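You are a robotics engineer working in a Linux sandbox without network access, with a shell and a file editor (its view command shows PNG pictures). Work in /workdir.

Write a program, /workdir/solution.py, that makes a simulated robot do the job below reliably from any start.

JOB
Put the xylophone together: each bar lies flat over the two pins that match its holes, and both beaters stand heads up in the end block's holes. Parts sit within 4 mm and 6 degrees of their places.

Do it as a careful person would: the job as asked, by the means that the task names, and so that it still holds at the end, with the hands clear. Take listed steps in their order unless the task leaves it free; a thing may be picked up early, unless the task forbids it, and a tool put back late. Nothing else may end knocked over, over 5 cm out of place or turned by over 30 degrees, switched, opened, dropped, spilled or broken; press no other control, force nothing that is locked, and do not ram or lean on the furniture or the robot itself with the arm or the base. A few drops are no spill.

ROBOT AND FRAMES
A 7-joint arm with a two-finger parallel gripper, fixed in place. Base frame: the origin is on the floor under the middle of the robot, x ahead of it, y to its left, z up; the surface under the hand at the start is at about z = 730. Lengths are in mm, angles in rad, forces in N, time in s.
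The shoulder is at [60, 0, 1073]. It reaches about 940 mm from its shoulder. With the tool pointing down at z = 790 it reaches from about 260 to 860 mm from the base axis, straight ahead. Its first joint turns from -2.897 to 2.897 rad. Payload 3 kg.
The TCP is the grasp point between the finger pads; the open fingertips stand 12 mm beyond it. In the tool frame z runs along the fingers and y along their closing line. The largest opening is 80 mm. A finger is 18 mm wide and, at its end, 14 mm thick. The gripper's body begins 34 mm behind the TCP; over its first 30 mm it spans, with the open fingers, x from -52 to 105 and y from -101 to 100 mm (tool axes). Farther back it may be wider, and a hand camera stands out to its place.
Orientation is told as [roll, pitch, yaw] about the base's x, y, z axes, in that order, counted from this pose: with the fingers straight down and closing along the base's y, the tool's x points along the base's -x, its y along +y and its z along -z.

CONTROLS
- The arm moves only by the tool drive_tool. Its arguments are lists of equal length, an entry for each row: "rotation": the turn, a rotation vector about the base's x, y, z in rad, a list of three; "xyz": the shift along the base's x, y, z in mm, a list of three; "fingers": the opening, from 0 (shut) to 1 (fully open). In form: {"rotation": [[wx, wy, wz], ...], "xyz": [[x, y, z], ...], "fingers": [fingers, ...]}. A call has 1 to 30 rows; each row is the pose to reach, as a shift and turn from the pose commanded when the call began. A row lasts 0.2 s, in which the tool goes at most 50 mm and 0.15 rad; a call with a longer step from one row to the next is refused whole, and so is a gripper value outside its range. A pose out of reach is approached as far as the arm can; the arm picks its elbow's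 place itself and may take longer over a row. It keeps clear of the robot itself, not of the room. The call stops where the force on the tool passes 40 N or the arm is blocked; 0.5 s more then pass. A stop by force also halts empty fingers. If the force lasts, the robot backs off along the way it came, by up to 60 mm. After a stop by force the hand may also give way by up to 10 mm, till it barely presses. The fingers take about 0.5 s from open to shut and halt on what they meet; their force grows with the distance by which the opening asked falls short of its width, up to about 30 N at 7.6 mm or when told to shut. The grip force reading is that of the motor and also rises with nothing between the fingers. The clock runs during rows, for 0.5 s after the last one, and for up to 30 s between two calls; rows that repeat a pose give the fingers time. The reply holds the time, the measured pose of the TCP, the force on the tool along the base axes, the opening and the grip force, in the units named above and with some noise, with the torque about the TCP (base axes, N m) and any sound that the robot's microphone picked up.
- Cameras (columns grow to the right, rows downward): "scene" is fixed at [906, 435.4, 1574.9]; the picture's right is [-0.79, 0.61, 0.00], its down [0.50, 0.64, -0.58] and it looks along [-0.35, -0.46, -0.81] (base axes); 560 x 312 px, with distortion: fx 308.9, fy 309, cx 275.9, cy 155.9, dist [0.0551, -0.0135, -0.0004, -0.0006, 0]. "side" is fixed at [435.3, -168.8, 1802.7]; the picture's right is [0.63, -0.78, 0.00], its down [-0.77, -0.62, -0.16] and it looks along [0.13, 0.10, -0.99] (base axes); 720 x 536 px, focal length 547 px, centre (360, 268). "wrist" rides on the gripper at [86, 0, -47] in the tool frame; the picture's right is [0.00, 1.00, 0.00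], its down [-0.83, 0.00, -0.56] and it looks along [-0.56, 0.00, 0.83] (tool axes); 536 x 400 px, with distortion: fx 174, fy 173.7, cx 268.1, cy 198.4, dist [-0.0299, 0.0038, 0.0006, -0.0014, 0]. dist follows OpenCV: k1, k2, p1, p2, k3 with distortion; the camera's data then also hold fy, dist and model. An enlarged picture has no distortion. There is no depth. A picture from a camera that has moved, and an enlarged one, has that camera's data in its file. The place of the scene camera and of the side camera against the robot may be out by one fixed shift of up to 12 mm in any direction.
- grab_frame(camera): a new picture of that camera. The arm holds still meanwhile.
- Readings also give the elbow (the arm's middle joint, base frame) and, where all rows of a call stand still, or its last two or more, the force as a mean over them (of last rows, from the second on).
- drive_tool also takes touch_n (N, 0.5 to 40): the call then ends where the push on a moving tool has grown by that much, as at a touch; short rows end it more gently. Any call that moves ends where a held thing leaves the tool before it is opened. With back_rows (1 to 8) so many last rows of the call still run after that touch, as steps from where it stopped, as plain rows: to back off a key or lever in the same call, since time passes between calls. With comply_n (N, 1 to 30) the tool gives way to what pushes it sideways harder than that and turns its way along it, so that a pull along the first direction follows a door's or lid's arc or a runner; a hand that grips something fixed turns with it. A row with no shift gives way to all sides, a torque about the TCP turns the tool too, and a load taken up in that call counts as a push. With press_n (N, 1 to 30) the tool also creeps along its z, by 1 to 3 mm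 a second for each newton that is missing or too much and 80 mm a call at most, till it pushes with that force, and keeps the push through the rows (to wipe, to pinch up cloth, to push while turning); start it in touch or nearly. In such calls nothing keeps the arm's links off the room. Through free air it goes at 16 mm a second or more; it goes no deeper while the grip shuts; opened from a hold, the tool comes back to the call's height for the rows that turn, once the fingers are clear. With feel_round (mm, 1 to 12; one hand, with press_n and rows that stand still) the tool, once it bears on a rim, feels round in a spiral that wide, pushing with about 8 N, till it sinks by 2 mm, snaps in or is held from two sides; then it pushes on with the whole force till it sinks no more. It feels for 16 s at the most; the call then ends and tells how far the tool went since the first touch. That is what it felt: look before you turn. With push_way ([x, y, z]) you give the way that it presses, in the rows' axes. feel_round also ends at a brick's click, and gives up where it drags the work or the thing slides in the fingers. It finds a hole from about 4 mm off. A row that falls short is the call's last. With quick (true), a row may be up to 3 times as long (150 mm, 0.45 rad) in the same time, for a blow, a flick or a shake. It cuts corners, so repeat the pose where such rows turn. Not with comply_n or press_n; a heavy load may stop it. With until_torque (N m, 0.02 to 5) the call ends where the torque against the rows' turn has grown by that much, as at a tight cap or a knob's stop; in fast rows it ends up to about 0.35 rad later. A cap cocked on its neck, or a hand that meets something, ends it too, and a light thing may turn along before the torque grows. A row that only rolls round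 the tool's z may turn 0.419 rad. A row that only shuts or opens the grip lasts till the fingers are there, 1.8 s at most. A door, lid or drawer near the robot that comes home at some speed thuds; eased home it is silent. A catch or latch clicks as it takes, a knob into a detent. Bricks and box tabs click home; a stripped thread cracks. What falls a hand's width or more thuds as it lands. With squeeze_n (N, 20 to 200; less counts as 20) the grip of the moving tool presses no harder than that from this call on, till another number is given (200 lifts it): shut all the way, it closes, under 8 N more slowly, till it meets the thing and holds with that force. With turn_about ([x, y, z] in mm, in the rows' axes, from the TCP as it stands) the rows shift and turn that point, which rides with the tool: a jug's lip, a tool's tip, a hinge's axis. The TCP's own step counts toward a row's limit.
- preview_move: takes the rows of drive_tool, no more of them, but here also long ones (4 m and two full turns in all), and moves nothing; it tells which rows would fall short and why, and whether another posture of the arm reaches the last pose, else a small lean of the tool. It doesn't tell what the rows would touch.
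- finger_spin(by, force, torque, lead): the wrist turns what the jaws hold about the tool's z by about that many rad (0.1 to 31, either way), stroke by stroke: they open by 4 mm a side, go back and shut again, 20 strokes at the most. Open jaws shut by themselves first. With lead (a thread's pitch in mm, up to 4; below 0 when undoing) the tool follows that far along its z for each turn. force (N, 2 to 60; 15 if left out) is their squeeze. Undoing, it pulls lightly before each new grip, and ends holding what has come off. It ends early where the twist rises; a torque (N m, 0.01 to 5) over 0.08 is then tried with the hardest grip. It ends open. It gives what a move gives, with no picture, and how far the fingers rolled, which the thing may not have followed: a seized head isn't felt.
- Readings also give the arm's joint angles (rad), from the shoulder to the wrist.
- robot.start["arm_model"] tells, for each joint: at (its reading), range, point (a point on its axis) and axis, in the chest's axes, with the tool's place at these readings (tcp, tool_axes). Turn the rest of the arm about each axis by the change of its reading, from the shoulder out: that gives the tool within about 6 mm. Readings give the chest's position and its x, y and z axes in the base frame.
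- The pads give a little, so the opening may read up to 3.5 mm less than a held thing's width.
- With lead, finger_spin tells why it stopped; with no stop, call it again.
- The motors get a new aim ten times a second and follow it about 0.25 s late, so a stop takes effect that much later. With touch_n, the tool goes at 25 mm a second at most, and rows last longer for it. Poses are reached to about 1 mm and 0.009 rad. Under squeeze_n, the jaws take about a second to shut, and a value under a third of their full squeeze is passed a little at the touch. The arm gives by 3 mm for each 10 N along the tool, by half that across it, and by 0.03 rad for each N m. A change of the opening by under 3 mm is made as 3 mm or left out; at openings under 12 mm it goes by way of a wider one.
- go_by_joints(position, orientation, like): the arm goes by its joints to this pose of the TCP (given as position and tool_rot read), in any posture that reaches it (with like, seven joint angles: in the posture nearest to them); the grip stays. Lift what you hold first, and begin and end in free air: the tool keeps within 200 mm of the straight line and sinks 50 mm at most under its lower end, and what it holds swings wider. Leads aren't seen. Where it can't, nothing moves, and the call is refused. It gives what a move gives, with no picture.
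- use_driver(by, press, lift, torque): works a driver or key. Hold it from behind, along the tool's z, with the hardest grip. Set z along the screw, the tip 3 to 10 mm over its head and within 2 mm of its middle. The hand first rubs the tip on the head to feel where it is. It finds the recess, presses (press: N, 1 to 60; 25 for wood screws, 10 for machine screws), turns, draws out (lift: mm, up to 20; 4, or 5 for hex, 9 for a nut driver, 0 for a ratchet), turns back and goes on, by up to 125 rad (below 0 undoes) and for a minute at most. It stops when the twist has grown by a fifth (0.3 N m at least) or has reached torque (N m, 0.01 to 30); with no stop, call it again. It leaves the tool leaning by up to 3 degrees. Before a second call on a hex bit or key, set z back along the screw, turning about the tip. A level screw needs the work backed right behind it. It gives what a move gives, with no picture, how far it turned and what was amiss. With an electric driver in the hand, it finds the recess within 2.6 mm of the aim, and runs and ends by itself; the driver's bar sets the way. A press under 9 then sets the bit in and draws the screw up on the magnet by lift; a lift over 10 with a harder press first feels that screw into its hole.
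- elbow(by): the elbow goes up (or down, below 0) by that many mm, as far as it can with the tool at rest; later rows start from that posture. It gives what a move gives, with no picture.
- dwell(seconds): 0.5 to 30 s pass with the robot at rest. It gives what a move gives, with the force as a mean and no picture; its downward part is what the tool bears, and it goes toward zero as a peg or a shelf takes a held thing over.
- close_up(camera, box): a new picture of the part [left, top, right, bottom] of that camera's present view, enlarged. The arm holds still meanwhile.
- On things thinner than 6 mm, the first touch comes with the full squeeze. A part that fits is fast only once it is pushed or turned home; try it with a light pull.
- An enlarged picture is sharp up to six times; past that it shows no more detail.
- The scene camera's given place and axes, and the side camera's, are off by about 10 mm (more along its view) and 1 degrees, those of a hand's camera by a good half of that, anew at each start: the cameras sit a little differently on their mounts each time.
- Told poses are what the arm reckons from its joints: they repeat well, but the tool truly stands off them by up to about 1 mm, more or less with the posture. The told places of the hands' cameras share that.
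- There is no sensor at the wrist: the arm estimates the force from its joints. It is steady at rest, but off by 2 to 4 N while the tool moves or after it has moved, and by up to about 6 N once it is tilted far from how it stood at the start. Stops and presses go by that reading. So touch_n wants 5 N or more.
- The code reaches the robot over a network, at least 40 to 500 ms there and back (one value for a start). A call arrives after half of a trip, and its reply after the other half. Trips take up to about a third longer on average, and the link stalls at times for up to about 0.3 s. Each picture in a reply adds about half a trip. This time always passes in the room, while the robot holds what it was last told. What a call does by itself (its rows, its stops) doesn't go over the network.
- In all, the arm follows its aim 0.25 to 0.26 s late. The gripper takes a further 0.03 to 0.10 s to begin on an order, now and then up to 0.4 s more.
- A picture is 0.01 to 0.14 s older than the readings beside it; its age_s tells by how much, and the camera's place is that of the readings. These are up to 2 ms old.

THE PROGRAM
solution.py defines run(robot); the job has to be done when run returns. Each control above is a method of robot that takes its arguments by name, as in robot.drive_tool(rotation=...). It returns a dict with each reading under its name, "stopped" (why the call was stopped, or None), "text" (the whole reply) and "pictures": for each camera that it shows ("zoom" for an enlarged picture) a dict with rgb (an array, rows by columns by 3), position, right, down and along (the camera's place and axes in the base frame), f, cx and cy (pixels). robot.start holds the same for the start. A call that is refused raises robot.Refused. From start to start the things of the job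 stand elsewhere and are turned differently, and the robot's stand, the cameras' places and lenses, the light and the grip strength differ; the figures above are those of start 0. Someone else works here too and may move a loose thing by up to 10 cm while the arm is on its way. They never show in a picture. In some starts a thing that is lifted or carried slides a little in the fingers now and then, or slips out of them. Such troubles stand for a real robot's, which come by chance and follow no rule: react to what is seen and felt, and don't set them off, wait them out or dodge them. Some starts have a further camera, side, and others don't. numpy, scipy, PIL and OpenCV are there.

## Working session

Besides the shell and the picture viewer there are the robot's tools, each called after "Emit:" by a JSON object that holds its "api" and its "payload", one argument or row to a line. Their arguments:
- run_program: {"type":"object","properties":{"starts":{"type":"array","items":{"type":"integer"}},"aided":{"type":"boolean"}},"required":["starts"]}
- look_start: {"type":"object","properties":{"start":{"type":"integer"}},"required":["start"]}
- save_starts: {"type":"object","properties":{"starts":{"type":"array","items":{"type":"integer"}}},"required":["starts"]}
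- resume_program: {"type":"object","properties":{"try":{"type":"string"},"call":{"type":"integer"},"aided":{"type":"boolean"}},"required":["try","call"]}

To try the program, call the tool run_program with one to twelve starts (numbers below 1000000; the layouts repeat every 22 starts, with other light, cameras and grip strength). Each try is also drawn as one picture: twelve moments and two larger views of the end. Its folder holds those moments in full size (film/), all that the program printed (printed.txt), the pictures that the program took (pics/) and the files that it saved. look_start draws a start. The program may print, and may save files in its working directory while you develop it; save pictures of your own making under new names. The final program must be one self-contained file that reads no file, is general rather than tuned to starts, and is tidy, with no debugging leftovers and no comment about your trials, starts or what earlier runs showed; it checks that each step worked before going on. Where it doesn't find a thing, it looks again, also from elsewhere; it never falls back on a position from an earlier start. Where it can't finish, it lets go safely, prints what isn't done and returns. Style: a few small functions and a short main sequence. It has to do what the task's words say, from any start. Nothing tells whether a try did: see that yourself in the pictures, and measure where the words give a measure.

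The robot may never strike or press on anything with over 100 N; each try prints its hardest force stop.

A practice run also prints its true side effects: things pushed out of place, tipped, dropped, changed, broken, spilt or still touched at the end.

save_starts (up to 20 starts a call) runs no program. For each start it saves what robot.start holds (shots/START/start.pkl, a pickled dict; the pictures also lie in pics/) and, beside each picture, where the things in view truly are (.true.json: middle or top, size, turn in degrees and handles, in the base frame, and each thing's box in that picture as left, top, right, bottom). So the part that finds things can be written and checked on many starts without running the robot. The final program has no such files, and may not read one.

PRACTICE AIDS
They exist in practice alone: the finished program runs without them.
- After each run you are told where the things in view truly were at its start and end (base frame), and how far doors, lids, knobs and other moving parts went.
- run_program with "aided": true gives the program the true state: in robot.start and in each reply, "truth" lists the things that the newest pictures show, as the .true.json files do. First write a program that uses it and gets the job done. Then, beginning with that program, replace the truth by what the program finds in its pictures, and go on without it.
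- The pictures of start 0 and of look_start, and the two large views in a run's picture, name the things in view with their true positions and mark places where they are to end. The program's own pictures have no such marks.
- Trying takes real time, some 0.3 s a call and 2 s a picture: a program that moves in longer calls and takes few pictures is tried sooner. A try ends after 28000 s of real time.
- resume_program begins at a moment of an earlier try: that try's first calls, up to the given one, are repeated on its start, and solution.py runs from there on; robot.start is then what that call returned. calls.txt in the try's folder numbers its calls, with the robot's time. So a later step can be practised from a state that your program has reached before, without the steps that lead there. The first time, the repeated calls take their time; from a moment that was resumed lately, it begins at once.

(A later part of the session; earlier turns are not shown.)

View /workdir/m.png

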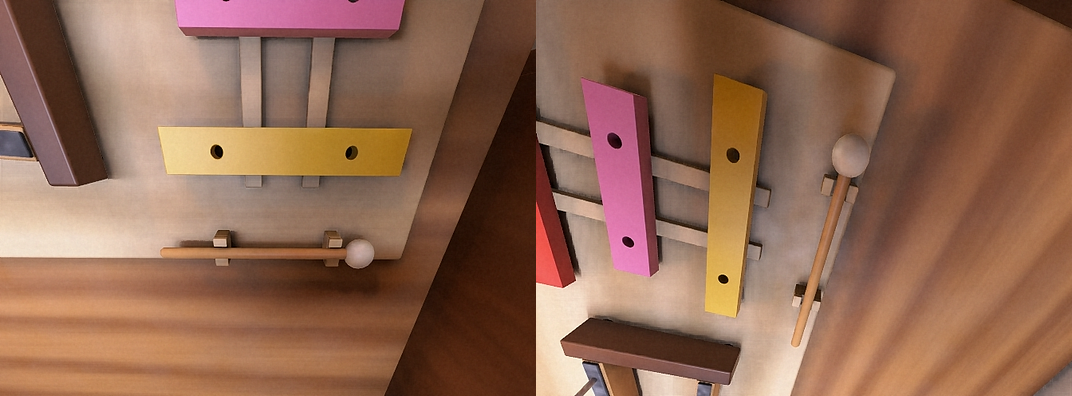

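```bash
cd /workdir && cat mk.sh mkexp.sh && wc -l src/* && cat src/e_job.py
```

```text
#!/bin/bash
cd /workdir; cat src/*.py > solution.py; [ "$1" = final ] || cat devtail.py >> solution.py; python -c "import ast;ast.parse(open('solution.py').read())"; wc -l solution.py
#!/bin/bash
cd /workdir; cat src/*.py devtail.py exp/common.py exp/$1.py > solution.py; python -c "import ast;ast.parse(open('solution.py').read())"
   90 src/a_head.py
  251 src/b_models.py
  249 src/c_vision.py
  151 src/d_arm.py
  695 src/e_job.py
 1436 total

# ---------------------------------------------------------------- the workplace

CAMERAS = "side", "scene", "wrist"
# Views for the calibration: how far along the frame, the hand's yaw and lean, the camera's distance.
CALIBRATION = [(-70, 1.57, 0 * X, 160), (-80, 0, 0.5 * X, 180), (-80, 0, 0 * X, 140),
               (0, 0, -0.45 * Y, 200), (0, 0, 0.35 * Y, 180), (80, 0, 0 * X, 140),
               (80, 0, -0.5 * X, 180), (70, -1.57, 0 * X, 160)]
# Views for the survey: places round the frame, and the hand's yaw.
SURVEY = [(0, 290, 0), (0, -290, 0), (0, 0, 0), (120, -290, 0.5), (120, 0, 0), (120, 260, -0.5),
          (-170, 260, 0.5), (-170, 0, 0), (-170, -290, -0.5)]
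# The board round the frame. What stands in the room beyond it is not known, so the hand keeps near it.
BOARD = Box((300, 800, 12), pose([-20, 0, -6]))
LEEWAY = 95


class Bench:
    """The arm, what is known of the things, and the ways to look at them and get to them."""

    def __init__(self, robot):
        self.arm, self.frame = Arm(robot), Frame()
        self.bars, self.beaters = [Bar(*row) for row in BARS], [Beater(), Beater()]
        self.parts = self.bars + self.beaters
        self.board = None
        self.homes = {}                             # where the parts lay before they were taken
        self.held, self.hold = None, None           # the part in the hand, and its pose there
        self.taken, self.misses = [], []            # the parts as grasped; grasps that failed since
        self.strays = set()                         # the parts that have had a mishap
        self.done = set()                           # the parts that were seen in their seats

    def solids(self, *but):
        return [box.at(thing.where) for thing in [self.frame] + self.parts
                if thing.where is not None and thing not in (self.held, *but) for box in thing.boxes]

    def obstacles(self, *but):
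        supports = [box.at(home) for part, home in self.homes.items() for box in part.supports]
        return self.solids(*but) + supports + [self.board]

    def gaps(self, hand, opening, *but):
        """The hand's distances to the table, to the workplace's limits, and to each thing."""
        points = apply(hand, hand_hull(round(opening)))
        on_board = apply(inv(self.board.where), points)
        yield on_board[:, 2].min() + BOARD.half[2]
        yield BOARD.half[1] + LEEWAY - abs(on_board[:, 1]).max()
        for box in sorted(self.obstacles(*but), key=lambda box: box.distance(hand[:3, 3])):
            yield box.distance(points).min()

    def has_room(self, hand, opening, least, *but):
        return all(gap > least for gap in self.gaps(hand, opening, *but))

    def space(self, part, where):
        """How far from the part's long axis, at that pose, are the things that it does not lie over."""
        axis = apply(where, np.outer(np.linspace(-1, 1, 41), part.boxes[0].half * X))
        return min([box.distance(axis).min() for box in self.obstacles(part)
                    if surface_points([box], 900)[:, 2].max() > axis[:, 2].min() - 2], default=np.inf)

    def travel(self, goal):
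        """Goes to the goal, over everything that is in the way."""
        arm, points = self.arm, hand_hull(80)[::5]
        if arm.twisted and not self.held:
            high = pose(apply(self.board.where, 300 * Z), attitude(heading(self.board.where[:3, 0])))
            arm.move(raised(arm.aim, (high - arm.aim)[2, 3]), high)
            arm.untwist()
        if self.held:
            points = np.vstack([points, apply(self.hold, surface_points(self.held.boxes))])
        posts = [part.where[:3, 3] for part in self.beaters if part in self.frame.fitted]
        rows, height = [arm.aim] + path(arm.aim, goal, 35), 0
        for row in rows:
            swept = apply(row, points)
            least = np.full(len(swept), self.frame.where[2, 3] + Frame.PIN_TOP + 12)
            for post in posts:
                least[norm((swept - post)[:, :2], axis=1) < 25] = post[2] + Beater.LENGTH / 2 + 15
            if (least > swept[:, 2]).any():
                height = max(height, row[2, 3] + (least - swept[:, 2]).max())
        arm.move(*[raised(row, max(height - row[2, 3], 0)) for row in rows], goal, stride=42)

    def face(self, place, yaw=0.0, distance=300):
        """Brings the camera over a place, or as near to that as the workplace allows."""
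        board = self.board.where
        place = apply(board, apply(inv(board), place).clip([-280, -330, -10], [200, 330, 100]))
        goal = self.arm.facing(place, attitude(heading(board[:3, 0]) + yaw), distance, 0.4)
        lifts = (lift for lift in range(0, 150, 10) if self.has_room(raised(goal, lift), 80, 20))
        self.travel(raised(goal, next(lifts, 150)))

    def past_parts(self, view):
        """The view without what the held part and the loose ones cover."""
        held = [box.at(view.hand @ self.hold) for box in self.held.boxes] if self.held else []
        return view.behind(held + self.solids(self.frame, *self.frame.fitted))

    # The frame

    def find_frame(self):
        """Takes hints from every camera in turn and looks at each from above."""
        arm, frame = self.arm, self.frame
        heights = TABLE + np.array([0, 12, 24])
        for camera in [name for name in CAMERAS if name in arm.robot.start["pictures"]]:
            view = arm.look() if camera == "wrist" else arm.look_from_room(camera)
            for hint in search(view, frame, SHOULDER + 300 * X, 700, heights[1:2], count=2):
                place, start = apply(hint, frame.face * Z), arm.aim
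                over = arm.facing(place, attitude(heading(place - SHOULDER)), 300, 0.4)
                if arm.feel_to(over, stride=20, force=12) < 5:
                    where, score = spot(arm.look(), frame, place, 130, heights, ANY_WAY)
                    if score > frame.likely:
                        frame.where = levelled(where)
                        self.board = BOARD.at(frame.where)
                        return
                arm.move(start)
        raise Trouble("it is not to be seen")

    def calibrate(self):
        """Looks at the frame from many sides, to learn how the camera sits on the hand."""
        arm, frame, seen = self.arm, self.frame, []
        for y, yaw, lean, distance in CALIBRATION:
            axes = attitude(heading(frame.where[:3, 0]) + yaw, frame.where[:3, :3] @ lean)
            self.travel(arm.facing(apply(frame.where, [0, y, frame.FELT]), axes, distance))
            view = arm.look(corners(frame))
            heights = frame.where[2, 3] + np.array([-15, 0, 15])
            seen.append((view, *spot(view, frame, frame.where[:3, 3], 45, heights, ANY_WAY)))
        views, sightings, scores = zip(*sorted(seen, key=lambda entry: -entry[2]))
        if scores[5] < frame.likely:
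            raise Trouble("too few views show it")
        mount, where = solve_mount(views, frame, sightings[:6], arm.mount)
        if sum(agreement([view], frame, where) < frame.likely for view in views) > 1:
            raise Trouble("its views disagree")
        arm.mount, frame.where, self.board = mount, where, BOARD.at(where)

    def move_frame(self, found, sure):
        """Takes over a new pose of the frame if it is sure enough."""
        where, score = found
        if score > sure:
            self.frame.where = where
            for part in self.frame.fitted:
                part.where = where @ part.seat
        return score > sure

    def see_frame(self, view):
        frame = self.frame
        return self.move_frame(fit([self.past_parts(view)], frame, frame.where, FLAT, 4), frame.sure)

    def find_frame_again(self):
        frame = self.frame
        for yaw in (0, 0.6, -0.6):
            self.face(apply(frame.where, frame.face * Z), yaw, 250)
            view, place = self.past_parts(self.arm.look()), frame.where[:3, 3]
            if self.see_frame(view) or self.move_frame(
                    spot(view, frame, place, 150, place[2:], FLAT, 6), frame.sure):
                return
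        raise Trouble("the frame is lost")

    # The parts

    def off_seat(self, part, where):
        """How far that pose is from the part's seat, in its middle or by its slant."""
        if part.seat is None:
            return np.inf
        off = inv(self.frame.where @ part.seat) @ where
        return max(norm(off[:3, 3]), 50 * norm(off[1:3, 0]))

    def count_in(self, part):
        """From now on the part is taken to be in its seat, and to move with the frame."""
        self.frame.fitted.add(part)
        part.where = self.frame.where @ part.seat

    def may_lie(self, part, where):
        """Whether the part can be at that pose: resting on the bench, and not where its twin is."""
        twins = [other.where for other in self.parts
                 if other.name == part.name and other is not part and other.where is not None]
        return (abs(where[2, 0]) < 0.75 and -18 < (where - self.frame.where)[2, 3] < 85
                and self.board.distance(where[:3, 3]) < 200
                and all(norm((where - twin) @ [*Beater.BALL, 1]) > 15 for twin in twins))

    def candidates(self, part, view, middle, radius, thorough):
        """What in the picture may be the part, best first; if `thorough`, lying anyhow and anywhere."""
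        heights = self.frame.where[2, 3] + np.array([-2, 15, 32, 50, 70] if thorough else [15])
        guesses = [guess for lying in (part.rests if thorough else part.rests[:1])
                   for guess in search(view, part, middle, radius, heights, lying)]
        fits = [fit_level(view, part, guess) for guess in guesses]
        if thorough:
            fits += [fit([view], part, guess, part.loose, 6) for guess in guesses]
        chosen = []
        for where, score in sorted(fits, key=lambda found: -found[1]):
            new = all(norm((where - other)[:3, 3]) > 8 for other, _ in chosen)
            if new and self.may_lie(part, where):
                chosen.append((where, score))
        return chosen

    def move_part(self, part, fits, refit):
        """Takes over the best of some fitted poses of the part if it is sure enough.

        As colours can be alike in the shade, `refit` tries the next longer and shorter bar there.
        """
        where, score = best((where, score * self.may_lie(part, where)) for where, score in fits)
        rivals = [bar for bar in self.bars
                  if part in self.bars and 0 < abs(bar.length - part.length) < 10]
        if score < part.sure or any(refit(rival, where)[1] > score for rival in rivals):
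            return False
        part.where = where
        self.frame.fitted.discard(part)
        if self.off_seat(part, where) < part.slack:
            self.count_in(part)
        elif part not in self.taken:
            self.homes[part] = levelled(where)
        return True

    def confirm(self, part, guess):
        """Looks closely, from where the hand is, whether the part lies level near the guess."""
        view = self.arm.look(apply(guess, 1.2 * surface_points(part.boxes, 400)))
        return self.move_part(part, [fit_resting(view, part, guess)], partial(fit_resting, view))

    def look_round(self, part, guess):
        """Seeks the part from nearer and from three sides, as one view leaves its slant unsure."""
        views, guesses, place = [], [], guess[:3, 3]
        for yaw in (0, -1.3, 1.3):
            self.face(place, yaw, 190)
            view = self.arm.look(around(place, 120))
            found = [where for where, score in self.candidates(part, view, place, 100, True)
                     if score > 0.7 * part.sure]
            if found and not views:
                place = found[0][:3, 3]
            elif not views:
                return False
            views.append(view.behind(self.solids(part)))
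            guesses += [(view, where) for where in found[:2]]
        fits = [fit_slanted(views, view, part, where) for view, where in guesses]
        return self.move_part(part, fits, partial(fit_slanted, views, views[0]))

    def see_part(self, part, view, middle, thorough):
        """Searches the picture for the part, and looks closely at what may be it."""
        return any((self.look_round if thorough else self.confirm)(part, where) for where, score
                   in self.candidates(part, view, middle, 210, thorough)[:3] if score > 0.6 * part.sure)

    def survey(self, parts, places, thorough=True):
        """Looks from place after place till the parts are found; gives those that are not."""
        for x, y, yaw in places:
            if parts:
                place = apply(self.frame.where, [x, y, 15])
                self.face(place, yaw)
                view = self.arm.look(around(place, 200))
                parts = [part for part in parts if not self.see_part(part, view, place, thorough)]
        return parts

    def find_again(self, part):
        """Searches round the place where the part was, then everywhere."""
        places = [] if part.where is None else [
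            (*(inv(self.frame.where) @ part.where)[:2, 3], yaw) for yaw in (0, 0.8)]
        if part not in self.frame.fitted:
            part.where = None
        if self.survey([part], places + SURVEY):
            raise Impasse("it is not to be seen")

    def see_neighbours(self, part):
        """After a grasp has failed, looks whether the loose parts near by still lie where they did."""
        for other in self.parts:
            if (self.misses and other is not part and other not in self.frame.fitted
                    and other.where is not None and norm((other.where - self.misses[-1])[:3, 3]) < 120):
                with suppress(Trouble):
                    self.find_again(other)

    def see_in_hand(self, *views):
        """Measures how the held part sits in the fingers, where it may have slid."""
        part, hand = self.held, views[0].hand
        fits = [fit(views, part, hand @ self.hold, part.gripped, 4)]
        if fits[0][1] < part.sure + 0.1:
            slides = [hand @ pose([x, 0, z], turn(angle * Y)) @ self.hold for x, z, angle
                      in product(range(-24, 25, 4), range(-6, 7, 3), np.arange(-0.4, 0.41, 0.05))]
            slides.sort(key=lambda slid: -agreement(views[:1], part, slid))
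            fits += [fit(views, part, slid, part.gripped, 2.5) for slid in slides[:6]]
        where, score = best(fits)
        if score < part.sure:
            raise Trouble("it is not seen in the hand")
        self.hold = inv(hand) @ where

    def see_in_seat(self, part):
< truncated lines 285-346 >
...   return None


def plan_grasp(bench, part):
    """Gives the hand's pose and sets the opening. A stray that has no room is drawn clear."""
    for choices in GRASPS[type(part)]:
        untried = [option for option in grasps(part, *choices)
                   if all(norm((option[1] - miss)[:2, 3]) > 6 for miss in bench.misses)]
        chosen = choose(bench, untried, part)
        if chosen:
            grasp, bench.arm.opening = chosen
            return grasp
    if part in bench.strays:
        draw_clear(bench, part)
    raise Trouble("it lies too near to something")


def ways_out(bench, part):
    """The shifts that the part can make freely, as (the space it gains, the shift)."""
    least = min(bench.space(part, part.where), part.WIDTH / 2) - 2
    for angle, far in product(np.arange(16) * np.pi / 8, (35, 70)):
        shift = turn(angle * Z) @ part.where[:3, 0] * [far, far, 0]
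        steps = [pose(shift * share) @ part.where for share in np.arange(1, 8) / 7]
        if all(bench.space(part, where) > least for where in steps):
            middle = steps[-1][:3, 3]
            from_frame = min(box.at(bench.frame.where).distance(middle) for box in bench.frame.wood)
            yield (min(from_frame, 60) + min(bench.space(part, steps[-1]), 35)
                   - bench.board.distance(middle)), shift


def draw_clear(bench, part):
    """Presses the shut fingers on the part and slides it into the open."""
    arm, along = bench.arm, part.where[:3, 0]
    presses, yaws = [], np.arange(4) * np.pi / 2
    for shift, yaw, lean in product(either_way(0, 20, 40), yaws, either_way(0, 0.25, 0.5)):
        top = apply(part.where, (part.grip + shift) * X) + (part.THICK / 2 + 9 * abs(lean)) * Z
        hand = pose(top, attitude(heading(along) + yaw) @ turn(lean * Y)) @ pose(-FINGERTIP * Z)
        presses.append((60 * abs(lean) + abs(shift) / 2, hand, 0))
    hand, _ = choose(bench, presses, part) or (None, 0)
    ways = [] if hand is None else [
        (shift, gain) for gain, shift in ways_out(bench, part)
        if stretch(pose(shift) @ hand) < 5 and bench.has_room(pose(shift) @ hand, 0, 0.8, part)]
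    if not ways:
        raise Impasse("there is no room to take it")
    arm.opening = 0
    bench.travel(raised(hand, 20))
    arm.feel_to(raised(hand, -6), stride=2, force=5)
    arm.drive(path(arm.aim, pose(best(ways)[0]) @ arm.aim, 4), press_n=7, push_way=[0, 0, -1])
    arm.aim = arm.hand
    arm.move(raised(arm.aim, 40), stride=10)


def hover_over(bench, part):
    """Goes over the part till it is seen from there to lie as planned; gives the grasp."""
    grasp = plan_grasp(bench, part)
    for _ in range(3):
        bench.travel(raised(grasp, 65))
        if not bench.confirm(part, part.where):
            raise Trouble("it is not where it was")
        planned, grasp = grasp, plan_grasp(bench, part)
        if norm((grasp - planned)[:3], axis=0) @ [60, 60, 0, 1] < 25:
            return grasp
    bench.travel(raised(grasp, 65))
    return grasp


def take_hold(bench, part, grasp):
    """Shuts the fingers on the part, once the hand has got to the grasp."""
    arm = bench.arm
    reached = arm.feel_to(grasp) < 6
    if reached:
        arm.grip(0)
    if not (reached and part.widths[0] < arm.width < part.widths[1]):
        bench.misses.append(grasp)
        raise Trouble("the fingers do not get hold of it")
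    # The fingers square the part up. A bar's x is counted away from the camera.
    hold = inv(arm.hand) @ part.where
    along = unit(hold[:3, 0] * [1, 0, 1]) * (-np.sign(hold[0, 0]) if isinstance(part, Bar) else 1)
    bench.held, bench.hold = part, pose(hold[:3, 3] * [1, 0, 1], np.c_[along, Y, np.cross(along, Y)])
    if isinstance(part, Bar):
        roll = wrap(2 * heading(hold[:3, 1] @ bench.hold[:3, 1:3])) / 2
        if arm.width < part.THICK + 2:
            roll = np.copysign(np.pi / 2, roll)
        bench.hold = bench.hold @ pose(axes=turn(roll * (abs(roll) > 0.1) * X))
    bench.frame.fitted.discard(part)
    bench.taken, bench.misses = bench.taken + [part], []


def pick_up(bench, part):
    arm = bench.arm
    if part in bench.strays:
        grasp = plan_grasp(bench, part)
        bench.travel(raised(grasp, 65))
    else:
        grasp = hover_over(bench, part)
    arm.move(grasp @ pose(-24 * Z))
    take_hold(bench, part, grasp)
    arm.move(raised(grasp, 50), stride=12)


def put_back(bench):
    """Sets the held part down on a free rack; a bar on its edge is tipped over by its top."""
    arm, part, hold = bench.arm, bench.held, bench.hold
    on_edge, pitch = abs(hold[1, 1]) < 0.5, np.arctan(hold[2, 0] / hold[0, 0])
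    middle = apply(hold, part.grip * X) + 19 * on_edge * Y
    options = []
    racks = [home for owner, home in bench.homes.items() if owner in bench.bars]
    for rack, yaw, lift in product(racks, (0, np.pi), range(-2, 20, 2)):
        axes = attitude(heading(rack[:3, 0]) + yaw) @ turn(pitch * Y)
        hand = pose(rack[:3, 3] + lift * Z - axes @ middle, axes)
        if bench.space(part, rack) > 30:
            options.append((5 * lift + abs(norm(rack[:2, 3]) - 620) / 4, hand, arm.width + 14))
    hand, _ = choose(bench, options) or (None, 0)
    if hand is None:
        raise Trouble("there is no place for it")
    bench.travel(raised(hand, 25))
    arm.feel_to(hand, stride=2, force=5)
    if on_edge:
        arm.grip(50)
        top = raised(arm.aim, 21 - hold[2, 3])
        arm.move(top, top @ pose(17 * Y), raised(top @ pose(40 * Y), 2), stride=3)


# ---------------------------------------------------------------- putting in

def hand_for(bench, seat, lift=0.0):
    """The hand's pose that has the held part `lift` mm over a seat."""
    return raised(bench.frame.where @ seat, lift) @ inv(bench.hold)


def let_go(bench, opening):
    bench.arm.grip(opening)
    bench.count_in(bench.held)
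    bench.held = None


def line_up(bench, seat, lift, look):
    """Brings the held part `lift` mm over a seat; `look` measures both from there."""
    ends = surface_points(bench.held.boxes, 400)
    for _ in range(5):
        bench.travel(hand_for(bench, seat, lift))
        if not look():
            bench.find_frame_again()
        elif abs(apply((bench.arm.hand - hand_for(bench, seat, lift)) @ bench.hold, ends)).max() < 4:
            return
    raise Trouble("it does not line up")


def seat_bar(bench, bar):
    """Lowers the bar over the pins that match its holes, as far as the fingers have room."""
    arm, pins = bench.arm, Frame.PIN_TOP - Frame.FELT

    def look():
        view = arm.look()
        bench.see_in_hand(view)
        return bench.see_frame(view)

    if bench.hold[1, 1] < 0.999 or abs(bench.hold[2, 0]) > 0.4 or abs(arm.width - bar.WIDTH + 1) > 2:
        raise Trouble("it is held askew")
    over = raised(bench.frame.where @ bar.seat, pins + 12)
    if bench.space(bar, over) < bar.THICK / 2 or not bench.has_room(over @ inv(bench.hold), 32, 2):
        raise Impasse("there is no room over its pins")
    line_up(bench, bar.seat, pins + 12, look)
    short = next((gap for gap in np.arange(0.5, 15, 0.5)
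                  if bench.has_room(hand_for(bench, bar.seat, gap), 32, 0.8)), 15)
    arm.move(hand_for(bench, bar.seat, pins + 4), stride=5)
    if arm.feel_to(hand_for(bench, bar.seat, short), stride=2) + short > 16 or arm.width < 3:
        raise Trouble("it does not go over the pins")
    let_go(bench, 32)
    arm.move(raised(arm.aim, 70), stride=15)


def turn_seat(bench, beater, lifts):
    """Turns the beater's seat about its axis, so that the hand has room and reach at these heights."""
    seats = []
    for angle in np.radians(np.arange(10, 175, 5)):
        seat = pose(beater.seat[:3, 3], turn(angle * Z) @ UPRIGHT)
        hand = hand_for(bench, seat)
        room = min(min(bench.gaps(raised(hand, lift), 22, beater)) for lift in lifts)
        strain = max(stretch(hand @ pose(-50 * Z)) + 10, 0)
        seats.append((seat, min(room, 6) - 0.2 * strain - abs(angle - 0.95)))
    beater.seat = best(seats)[0]


def sink_beater(bench, beater, lift):
    """Lowers the beater from `lift` mm to the bottom of its hole, and leaves it to come to rest."""
    arm = bench.arm

    def way_left():
        return (arm.hand - hand_for(bench, beater.seat))[2, 3]

    arm.move(hand_for(bench, beater.seat, lift), stride=4)
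    arm.feel_to(hand_for(bench, beater.seat, -4), stride=1.2)
    if way_left() > 6 and arm.width > 3:
        arm.feel_round()
    if way_left() > 6 or arm.width < 3:
        raise Trouble("it does not go into the hole")
    let_go(bench, 22)
    arm.back_off(50)
    arm.wait(3)


def stand_beater(bench, beater):
    """Stands the held beater, head up, in its hole in the end block."""
    arm, frame = bench.arm, bench.frame
    hole, depth = np.r_[beater.seat[:2, 3], frame.BLOCK_TOP], frame.HOLE_DEPTH

    def look():
        view = arm.look(apply(frame.where, hole + 18 * np.vstack([np.eye(3), -np.eye(3)])))
        bench.see_in_hand(arm.look(), view)
        found = fit([bench.past_parts(view)], Hole(hole), frame.where, SHIFTED, 4)
        return bench.move_frame(found, Hole.sure)

    if bench.hold[0, 0] < 0.99 or not -35 < bench.hold[0, 3] < 12 or bench.hold[2, 3] > 7:
        raise Trouble("it is held askew")
    # It is carried low and level toward the end block, and raised upright only there.
    along = apply(inv(frame.where), arm.aim[:3, 3])[1]
    near = apply(frame.where, [0, np.clip(along, -260, 0), frame.PIN_TOP + 30])
    bench.travel(pose(near, attitude(heading(-arm.aim[:3, 0]))))
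    turn_seat(bench, beater, (0, depth + 20))
    # From a little aside and behind, the camera sees the hole between the palm and the pads.
    for gap in (38, 10):
        (above, aside, ahead), tip = arm.mount[:3, 3], apply(bench.hold, beater.TIP)
        back = max(ahead + (-22 - ahead) * (above + gap - tip[0]) / above - tip[2], 5)
        line_up(bench, beater.seat @ pose([0, -np.copysign(11, aside), -back]), depth + gap, look)
    arm.move(hand_for(bench, beater.seat, depth + 10), stride=4)
    sink_beater(bench, beater, depth + 4)


def straighten(bench, beater):
    """Stands a beater up anew for as long as it comes to rest at the full play of its hole."""
    arm = bench.arm
    for _ in range(8):
        bench.hold, arm.opening = pose(-15 * X + PAD_MIDDLE * Z), 22
        turn_seat(bench, beater, [0])
        grasp = hand_for(bench, beater.seat)
        bench.travel(grasp @ pose(-50 * Z))
        if not beater.LEANING < bench.see_in_seat(beater) < beater.slack:
            return
        take_hold(bench, beater, grasp)
        arm.move(raised(grasp, 3), stride=2)
        bench.see_in_hand(arm.look())
        sink_beater(bench, beater, 3)
    raise Trouble("it keeps leaning")


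def check(bench, part):
    """Makes sure, from more than one place if need be, that the part sits well in its seat."""
    # A failed grasp may have nudged the frame, which is then measured anew from above.
    off = np.inf if bench.misses else bench.see_in_seat(part)
    for yaw in (0, 0.7, -0.7):
        if off > part.slack:
            bench.face(part.where[:3, 3], yaw, 180)
            bench.see_frame(bench.arm.look())
            off = bench.see_in_seat(part)
    if off > part.slack:
        bench.find_again(part)
    elif isinstance(part, Beater) and off > part.LEANING:
        straighten(bench, part)
    if part not in bench.frame.fitted:
        raise Trouble("it is not in its seat")


# ---------------------------------------------------------------- the job

def recover(bench):
    """Gets the hand empty and clear after a mishap."""
    arm, part = bench.arm, bench.held
    if part:
        arm.grip(0)
        if arm.width > 3:
            try:
                arm.drive(path(arm.aim, raised(arm.aim, 35), 10))
                put_back(bench)
            except Trouble:
                if arm.width > 3:
                    arm.feel_to(raised(arm.aim, TABLE - arm.aim[2, 3]))
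        bench.held, part.where = None, arm.hand @ bench.hold
        if norm((part.where - bench.frame.where @ part.seat)[:2, 3]) < 4:
            bench.count_in(part)
    if arm.aim[2, 3] < bench.frame.where[2, 3] + 160:
        arm.grip(arm.opening or arm.width + 14)
        arm.back_off(50)
    arm.wait(2)


def fit_part(bench, part):
    """Takes one part to its seat, starting over from wherever a mishap leaves it."""
    fitted = bench.frame.fitted
    for _ in range(7):
        try:
            if part not in fitted and (part in bench.strays or part.where is None):
                bench.see_neighbours(part)
                bench.find_again(part)
            if part not in fitted:
                pick_up(bench, part)
                (seat_bar if isinstance(part, Bar) else stand_beater)(bench, part)
            check(bench, part)
            bench.done.add(part)
            return
        except Trouble as trouble:
            print(f"{part.name}: {trouble}")
            bench.strays.add(part)
            recover(bench)
            if isinstance(trouble, Impasse):
                return


def get_bearings(bench):
    """Finds the frame, calibrates the camera on it, and finds the parts."""
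    for _ in range(3):
        try:
            bench.find_frame()
            bench.calibrate()
            bench.survey(bench.survey(bench.parts, SURVEY[:2], thorough=False), SURVEY)
            return
        except Trouble as trouble:
            print(f"frame: {trouble}")
    raise Trouble("the frame cannot be measured")


def share_out_holes(bench):
    """The beater that is nearer to the robot goes first, and into the farther hole."""
    bench.beaters.sort(
        key=lambda part: np.inf if part.where is None else norm(part.where[:3, 3] - SHOULDER))
    holes = sorted(Frame.HOLES, key=lambda hole: -norm(apply(bench.frame.where, hole) - SHOULDER))
    for beater, hole in zip(bench.beaters, holes):
        beater.seat = pose(hole + (Beater.LENGTH / 2 - Frame.HOLE_DEPTH) * Z, UPRIGHT)


def assemble(bench):
    # Every other bar goes first: with no neighbours yet, it can be lowered right onto the felt.
    bars = bench.bars[::2] + bench.bars[1::2]
    for part in 2 * bars + 2 * bench.beaters:
        if part not in bench.done:
            fit_part(bench, part)


def inspect(bench):
    """Goes over all parts again and mends what is amiss, till none has had to be touched."""
    for _ in range(3):
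        grasps = len(bench.taken)
        bench.done.clear()
        bench.find_frame_again()
        for part in bench.parts:
            fit_part(bench, part)
        if len(bench.taken) == grasps:
            return


def run(robot):
    bench = Bench(robot)
    try:
        get_bearings(bench)
        share_out_holes(bench)
        assemble(bench)
        inspect(bench)
    except Trouble as trouble:
        print(trouble)
    undone = [part.name for part in bench.parts if part not in bench.done]
    print("not done: " + ", ".join(undone) if undone else "the xylophone is together")
```

```bash
cd /workdir && cat src/a_head.py src/b_models.py
```

```text
"""Puts the xylophone together.

Every part is found by fitting its outline to pictures of the hand camera, whose mount is
first calibrated on the xylophone's frame. Lengths are in mm, poses are 4x4 matrices.
"""
from contextlib import suppress
from copy import copy
from functools import lru_cache, partial
from itertools import product

import cv2
import numpy as np
from numpy.linalg import inv, norm
from scipy.ndimage import gaussian_filter1d, maximum_filter1d
from scipy.optimize import least_squares
from scipy.spatial.transform import Rotation

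X, Y, Z = np.eye(3)
TABLE = 730.0
SHOULDER = np.array([60.0, 0.0, 1073.0])
FINGERTIP, PAD_MIDDLE = 12.0, 3.0   # how far they stand beyond the TCP
FINGERS_DOWN = np.diag([-1.0, 1.0, -1.0])
UPRIGHT = np.c_[Z, -Y, X]


class Trouble(Exception):
    """A step did not work."""


class Impasse(Trouble):
    """A step cannot be begun as things stand."""


# ---------------------------------------------------------------- geometry

def turn(vector):
    return Rotation.from_rotvec(vector).as_matrix()


def turn_between(a, b):
    """The rotation vector, in the base frame, that takes pose a's axes to pose b's."""
    return Rotation.from_matrix(b[:3, :3] @ a[:3, :3].T).as_rotvec()


def pose(place=(0, 0, 0), axes=np.eye(3)):
    matrix = np.eye(4)
    matrix[:3, :3], matrix[:3, 3] = axes, place
    return matrix


def step(six):
    """A small motion from a shift in mm and a turn in hundredths of a radian."""
    return pose(six[:3], turn(six[3:] / 100))


def about(point, motion):
    """The same motion, with its turn made about the point."""
    return pose(point) @ motion @ pose(-point)


def apply(matrix, points):
    return np.asarray(points, float) @ matrix[:3, :3].T + matrix[:3, 3]


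def raised(matrix, by):
    return pose(by * Z) @ matrix


def levelled(where):
    """The nearest pose that has x level and one of the other axes upright."""
    roll = np.pi / 2 * round(np.arctan2(where[2, 1], where[2, 2]) / (np.pi / 2))
    return pose(where[:3, 3], turn(heading(where[:3, 0]) * Z) @ turn(roll * X))


def around(place, radius):
    return place + radius * np.array([X, Y, -X, -Y])


def unit(vectors):
    return vectors / np.maximum(norm(vectors, axis=-1, keepdims=True), 1e-9)


def heading(vector):
    return np.arctan2(vector[1], vector[0])


def wrap(angle):
    return (angle + np.pi) % (2 * np.pi) - np.pi


# ---------------------------------------------------------------- the parts' shapes
# An outline has a row for each sample: its place, the edge's direction, the way out of
# the shape, and what the inside looks like.

PLAIN, DARK, OWN = 0, 1, 2


def samples(places, along, out, inside):
    count = len(places)
    return np.c_[places, np.broadcast_to(along, (count, 3)),
                 np.broadcast_to(out, (count, 3)), np.full(count, inside)]


def line(a, b, out, inside, every=3.0):
    count = max(int(norm(b - a) / every), 2)
    places = a + np.outer((np.arange(count) + 0.5) / count, b - a)
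    return samples(places, unit(b - a), out, inside)


def ring(centre, axis, radius, inside, count=16):
    first = unit(np.cross(axis, X if abs(axis[0]) < 0.9 else Y))
    angle = np.arange(count)[:, None] * 2 * np.pi / count
    out = np.cos(angle) * first + np.sin(angle) * np.cross(axis, first)
    return samples(centre + radius * out, np.cross(axis, out), out, inside)


def rod(a, b, radius, eye, every=3.0):
    """The two flanks of a round rod as the eye sees them."""
    axis = unit(b - a)
    sight = (eye - a) - (eye - a) @ axis * axis
    sine = min(radius / max(norm(sight), 1e-6), 1.0)
    flanks = [sine * unit(sight) + side * np.sqrt(1 - sine ** 2) * np.cross(axis, unit(sight))
              for side in (-1, 1)]
    return np.vstack([line(a + radius * out, b + radius * out, out, PLAIN, every)
                      for out in flanks])


class Box:
    def __init__(self, size, where):
        self.half, self.where = np.asarray(size, float) / 2, where

    def at(self, matrix):
        return Box(2 * self.half, matrix @ self.where)

    def outline(self, eye, inside):
        """Samples of the edges that part a face in view from one that is turned away."""
        eye, axes, rows = apply(inv(self.where), eye), np.eye(3), []
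        for a, b, c in ((0, 1, 2), (1, 2, 0), (2, 0, 1)):
            for sb, sc in ((1, 1), (1, -1), (-1, 1), (-1, -1)):
                if (sb * eye[b] > self.half[b]) != (sc * eye[c] > self.half[c]):
                    out = sb * axes[b] + sc * axes[c]
                    ends = [apply(self.where, (out + s * axes[a]) * self.half) for s in (-1, 1)]
                    rows.append(line(*ends, self.where[:3, :3] @ unit(out), inside))
        return np.vstack(rows) if rows else np.zeros((0, 10))

    def hides(self, eye, points, margin=0.5):
        back = inv(self.where)
        eye, half = apply(back, eye), self.half + margin
        sight = apply(back, points) - eye + 1e-9
        low, high = (-half - eye) / sight, (half - eye) / sight
        enters, leaves = np.minimum(low, high).max(-1), np.maximum(low, high).min(-1)
        return (enters < leaves) & (enters < 1) & (leaves > 0)

    def distance(self, points):
        return norm(np.maximum(abs(apply(inv(self.where), points)) - self.half, 0), axis=-1)


def surface_points(boxes, every=20):
    points = []
    for box in boxes:
        ticks = [np.linspace(-h, h, int(2 * h / every) + 2) for h in box.half]
        points.append(apply(box.where, np.stack(np.meshgrid(*ticks), -1).reshape(-1, 3)))
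    return np.vstack(points)


def darkness(rgb):
    return -2.5 * np.log(rgb[..., 0] + 10)


def share(hits, among, least):
    """The share of hits among some samples, of which there should be at least so many."""
    return hits[among].sum() / max(among.sum(), least)


# A model tells its boxes, its outline, the tone that sets it off, and the score from which a fit
# is `sure`; for the search, the height of its face, the grain in mm, the turns to try and the ways
# it `rests`. `where` is its pose as last seen. A part also has its `seat` on the frame, the `slack`
# allowed there, and its freedom when loose, gripped and seated: how far each way to move (shifts
# along x, y, z, then turns about them) is left to the pictures. Seated, it `leans` about its `pivot`.
# It is best taken at x = `grip`, and holds the fingers apart by something between its `widths`.
# At first it lies on its `supports`: the rails of a rack, or a cradle.

class Frame:
    """Origin under its middle, y from the beaters' block to the wide end, z up."""
    name, where = "frame", None
    FELT, PIN_TOP, BLOCK_TOP, HOLE_DEPTH = 40.2, 64.0, 37.7, 28.0
    SLOTS = -121.4 + 37.0 * np.arange(8)            # the pairs of pins along y
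    SPANS = 60.2 + 4.44 * np.arange(8)              # from pin to pin in each pair
    HOLES = np.array([[28.0, -157.0, BLOCK_TOP], [-28.0, -157.0, BLOCK_TOP]])
    HOLE_RADIUS, PIN_RADIUS, FELT_WIDTH = 4.55, 2.4, 11.6
    ENDS = (104.8, 33.6, BLOCK_TOP, -157.0), (134.5, 17.2, BLOCK_TOP, 165.3)
    face, grain, turns = 39.0, 3.0, np.radians(np.arange(0, 360, 2))
    likely = 0.56                                   # enough where other views bear it out
    tone = staticmethod(darkness)

    def __init__(self):
        self.ends = [Box(end[:3], pose([0, end[3], end[2] / 2])) for end in self.ENDS]
        slope = (self.SPANS[1] - self.SPANS[0]) / 2 / (self.SLOTS[1] - self.SLOTS[0])
        middle = self.SPANS.mean() / 2, self.SLOTS.mean()
        rails = [pose([s * middle[0], middle[1], 0], turn(-s * slope * Z)) for s in (-1, 1)]
        self.felts = [Box((self.FELT_WIDTH, 292, 2), raised(r, self.FELT - 1)) for r in rails]
        self.wood = self.ends + [Box((14, 296, 38), raised(r, 19)) for r in rails]
        self.pins = [np.array([s * span / 2, y, self.FELT])
                     for y, span in zip(self.SLOTS, self.SPANS) for s in (-1, 1)]
        height = self.PIN_TOP - self.FELT
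        self.boxes = self.wood + [Box((5, 5, height), pose(pin + height / 2 * Z)) for pin in self.pins]
        self.fitted = set()                         # the parts that are on it

    @property
    def sure(self):
        """Less is asked as the bars come to cover its clearest edges."""
        return 0.66 - 0.012 * len(self.fitted)

    def outline(self, eye):
        ends = np.vstack([box.outline(eye, DARK) for box in self.ends])
        felts = np.vstack([box.outline(eye, DARK) for box in self.felts])
        rows = [ends[ends[:, 2] > 12], felts[abs(felts[:, 4]) > 0.9][::2]]
        rows += [ring(hole, Z, self.HOLE_RADIUS, DARK, 24) for hole in self.HOLES]
        rows += [rod(pin + 5 * Z, pin + 19 * Z, self.PIN_RADIUS, eye, 4)
                 for pin in self.pins if norm((eye - pin)[:2]) > 0.4 * (eye - pin)[2]]
        rows = np.vstack(rows)
        hidden = [box.hides(eye, rows[:, :3], -0.7) for box in self.wood]
        hidden += [box.at(part.seat).hides(eye, rows[:, :3], 1.2)
                   for part in self.fitted for box in part.boxes]
        return rows[~np.any(hidden, axis=0)]

    def score(self, hits, rows, colours):
        return hits.mean()


class Hole:
    """One of the end block's holes, in the frame's axes."""
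    name, sure = "hole", 0.6
    tone, score = staticmethod(darkness), Frame.score

    def __init__(self, centre):
        self.centre = centre

    def outline(self, eye):
        return ring(self.centre, Z, Frame.HOLE_RADIUS, DARK, 90)


class Bar:
    """Origin in its middle, x along it, z through its holes."""
    where = None
    WIDTH, THICK, HOLE_RADIUS = 25.0, 12.7, 3.6
    face, grain, turns = THICK / 2, 1.5, np.radians(np.arange(0, 180, 3))
    rests = [pose(), pose(axes=turn(np.pi / 2 * X))]
    sure, sure_seated, slack = 0.68, 0.68, 4.5
    loose, gripped, seated = [20, 20, 20, 10, 20, 20], [20, 1, 20, 0, 20, 0.3], [20, 20, 0, 0, 0, 20]
    pivot, leans = np.zeros(3), [np.zeros(3)]
    grip, widths = 0.0, (10, 29)
    supports = [Box((12, 60, 7), pose([x, 0, -9.9])) for x in (-20, 20)]

    def __init__(self, colour, length, hue, hue_range, saturation):
        self.name, self.length, self.span = colour + " bar", length, 0.555 * length
        self.hue, self.hue_range, self.saturation = hue, hue_range, saturation
        self.boxes = [Box((length, self.WIDTH, self.THICK), pose())]
        pins = np.argmin(abs(Frame.SPANS - self.span))
        self.seat = pose([0, Frame.SLOTS[pins], Frame.FELT + self.THICK / 2])

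    def tone(self, rgb):
        hue, saturation, _ = cv2.split(cv2.cvtColor(np.float32(rgb / 255), cv2.COLOR_RGB2HSV))
        off = ((hue - self.hue + 180) % 360 - 180) / self.hue_range
        return np.exp(-off ** 2 / 2) * np.clip((saturation - self.saturation) / 0.2, 0, 1)

    def section(self, axes):
        """Its width between fingers with those axes, and how high both of its sides rise."""
        corners = np.array(list(product([0], (-1, 1), (-1, 1)))) * self.boxes[0].half
        _, across, down = (corners @ self.where[:3, :3].T @ axes).T
        return np.ptp(across), -max(down[across < 0].min(), down[across > 0].min())

    def outline(self, eye):
        top = np.sign(eye[2]) * self.THICK / 2 * Z
        holes = [ring(top + s * self.span / 2 * X, Z, self.HOLE_RADIUS, DARK)
                 for s in (-1, 1) if abs(eye[2]) > 0.3 * norm(eye)]
        return np.vstack([self.boxes[0].outline(eye, OWN)] + holes)

    def score(self, hits, rows, colours):
        """The outline has to fit, above all its ends and holes; a strange colour counts against it."""
        colour = min(1.5 * share(self.tone(colours[None])[0], rows[:, 9] == OWN, 1), 1) ** 0.12
        return colour * min(hits.mean(), 0.3 + share(hits, abs(rows[:, 3]) < 0.9, 12))


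class Beater:
    """Origin in its middle, x from the handle's end to the head."""
    name, where, seat = "beater", None, None
    LENGTH, WIDTH, THICK, HEAD = 159.2, 7.9, 7.9, 11.0
    LEANING = 3.3                                   # the most that its middle may stand off the hole's
    TIP, BALL = -LENGTH / 2 * X, (LENGTH / 2 - HEAD) * X
    face, grain, turns = 0.0, 1.5, np.radians(np.arange(0, 360, 2))
    rests = [pose()]
    sure, sure_seated, slack = 0.55, 0.36, 8.0
    loose, gripped, seated = [20, 20, 20, 0, 20, 20], [20, 1, 6, 0, 4, 0.1], [0.3, 0, 0, 0, 20, 20]
    pivot, leans = TIP + 11 * X, list(product([0], (0, -0.04, 0.04), (0, -0.04, 0.04)))
    grip, widths = 14.4, (5, 9)
    supports = [Box((10, 22, 24), pose([x, 0, -8])) for x in (-34.6, 49.4)]
    boxes = [Box((LENGTH, WIDTH, WIDTH), pose()), Box([2 * HEAD] * 3, pose(BALL))]

    @staticmethod
    def tone(rgb):
        return 2.5 * np.log(rgb.min(-1) + 20)

    def section(self, axes):
        return self.WIDTH, 0.0

    def outline(self, eye):
        sight, sine = unit(eye - self.BALL), min(self.HEAD / norm(eye - self.BALL), 1)
        ball = ring(self.BALL + sine * self.HEAD * sight, sight,
                    self.HEAD * np.sqrt(1 - sine ** 2), OWN, 48)
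        shaft = rod(self.TIP + 2 * X, self.BALL - self.HEAD * X, self.WIDTH / 2, eye)
        shaft = shaft[unit(eye - shaft[:, :3]) @ sight < np.sqrt(1 - sine ** 2)]
        end = ring(self.TIP, X, self.WIDTH / 2 - 0.4, PLAIN)
        end = end[end[:, 6:9] @ unit(eye * [0, 1, 1]) * np.sign(eye[0] - self.TIP[0]) > 0.5]
        end[:, 6:9] = -X
        return np.vstack([ball, shaft, end])

    def score(self, hits, rows, colours):
        """Both the shaft and the head have to fit."""
        return min(share(hits, rows[:, 9] == kind, 24) for kind in (PLAIN, OWN))


# colour, length, hue, its range, the least saturation
BARS = [("pink", 109, 340, 17, 0.15), ("purple", 117, 291, 18, 0.25), ("blue", 125, 229, 13, 0.22),
        ("teal", 133, 174, 16, 0.2), ("green", 141, 110, 20, 0.15), ("yellow", 149, 42, 6, 0.45),
        ("orange", 157, 16.5, 4.5, 0.5), ("red", 165, 2, 6, 0.4)]


def corners(thing):
    return apply(thing.where, surface_points(thing.boxes, 400))


def hand_boxes(opening):
    """The ridge of the gripper's body, and its fingers, in the tool frame."""
    boxes = [Box((18, 204, 70), pose([0, 0, -69]))]
    for side in (-1, 1):
        boxes.append(Box((18, 14, 19), pose([0, side * (opening / 2 + 7), FINGERTIP - 9.5])))
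        boxes.append(Box((21, 21, 28), pose([0, side * (opening / 2 + 18.5), -21])))
    return boxes
```

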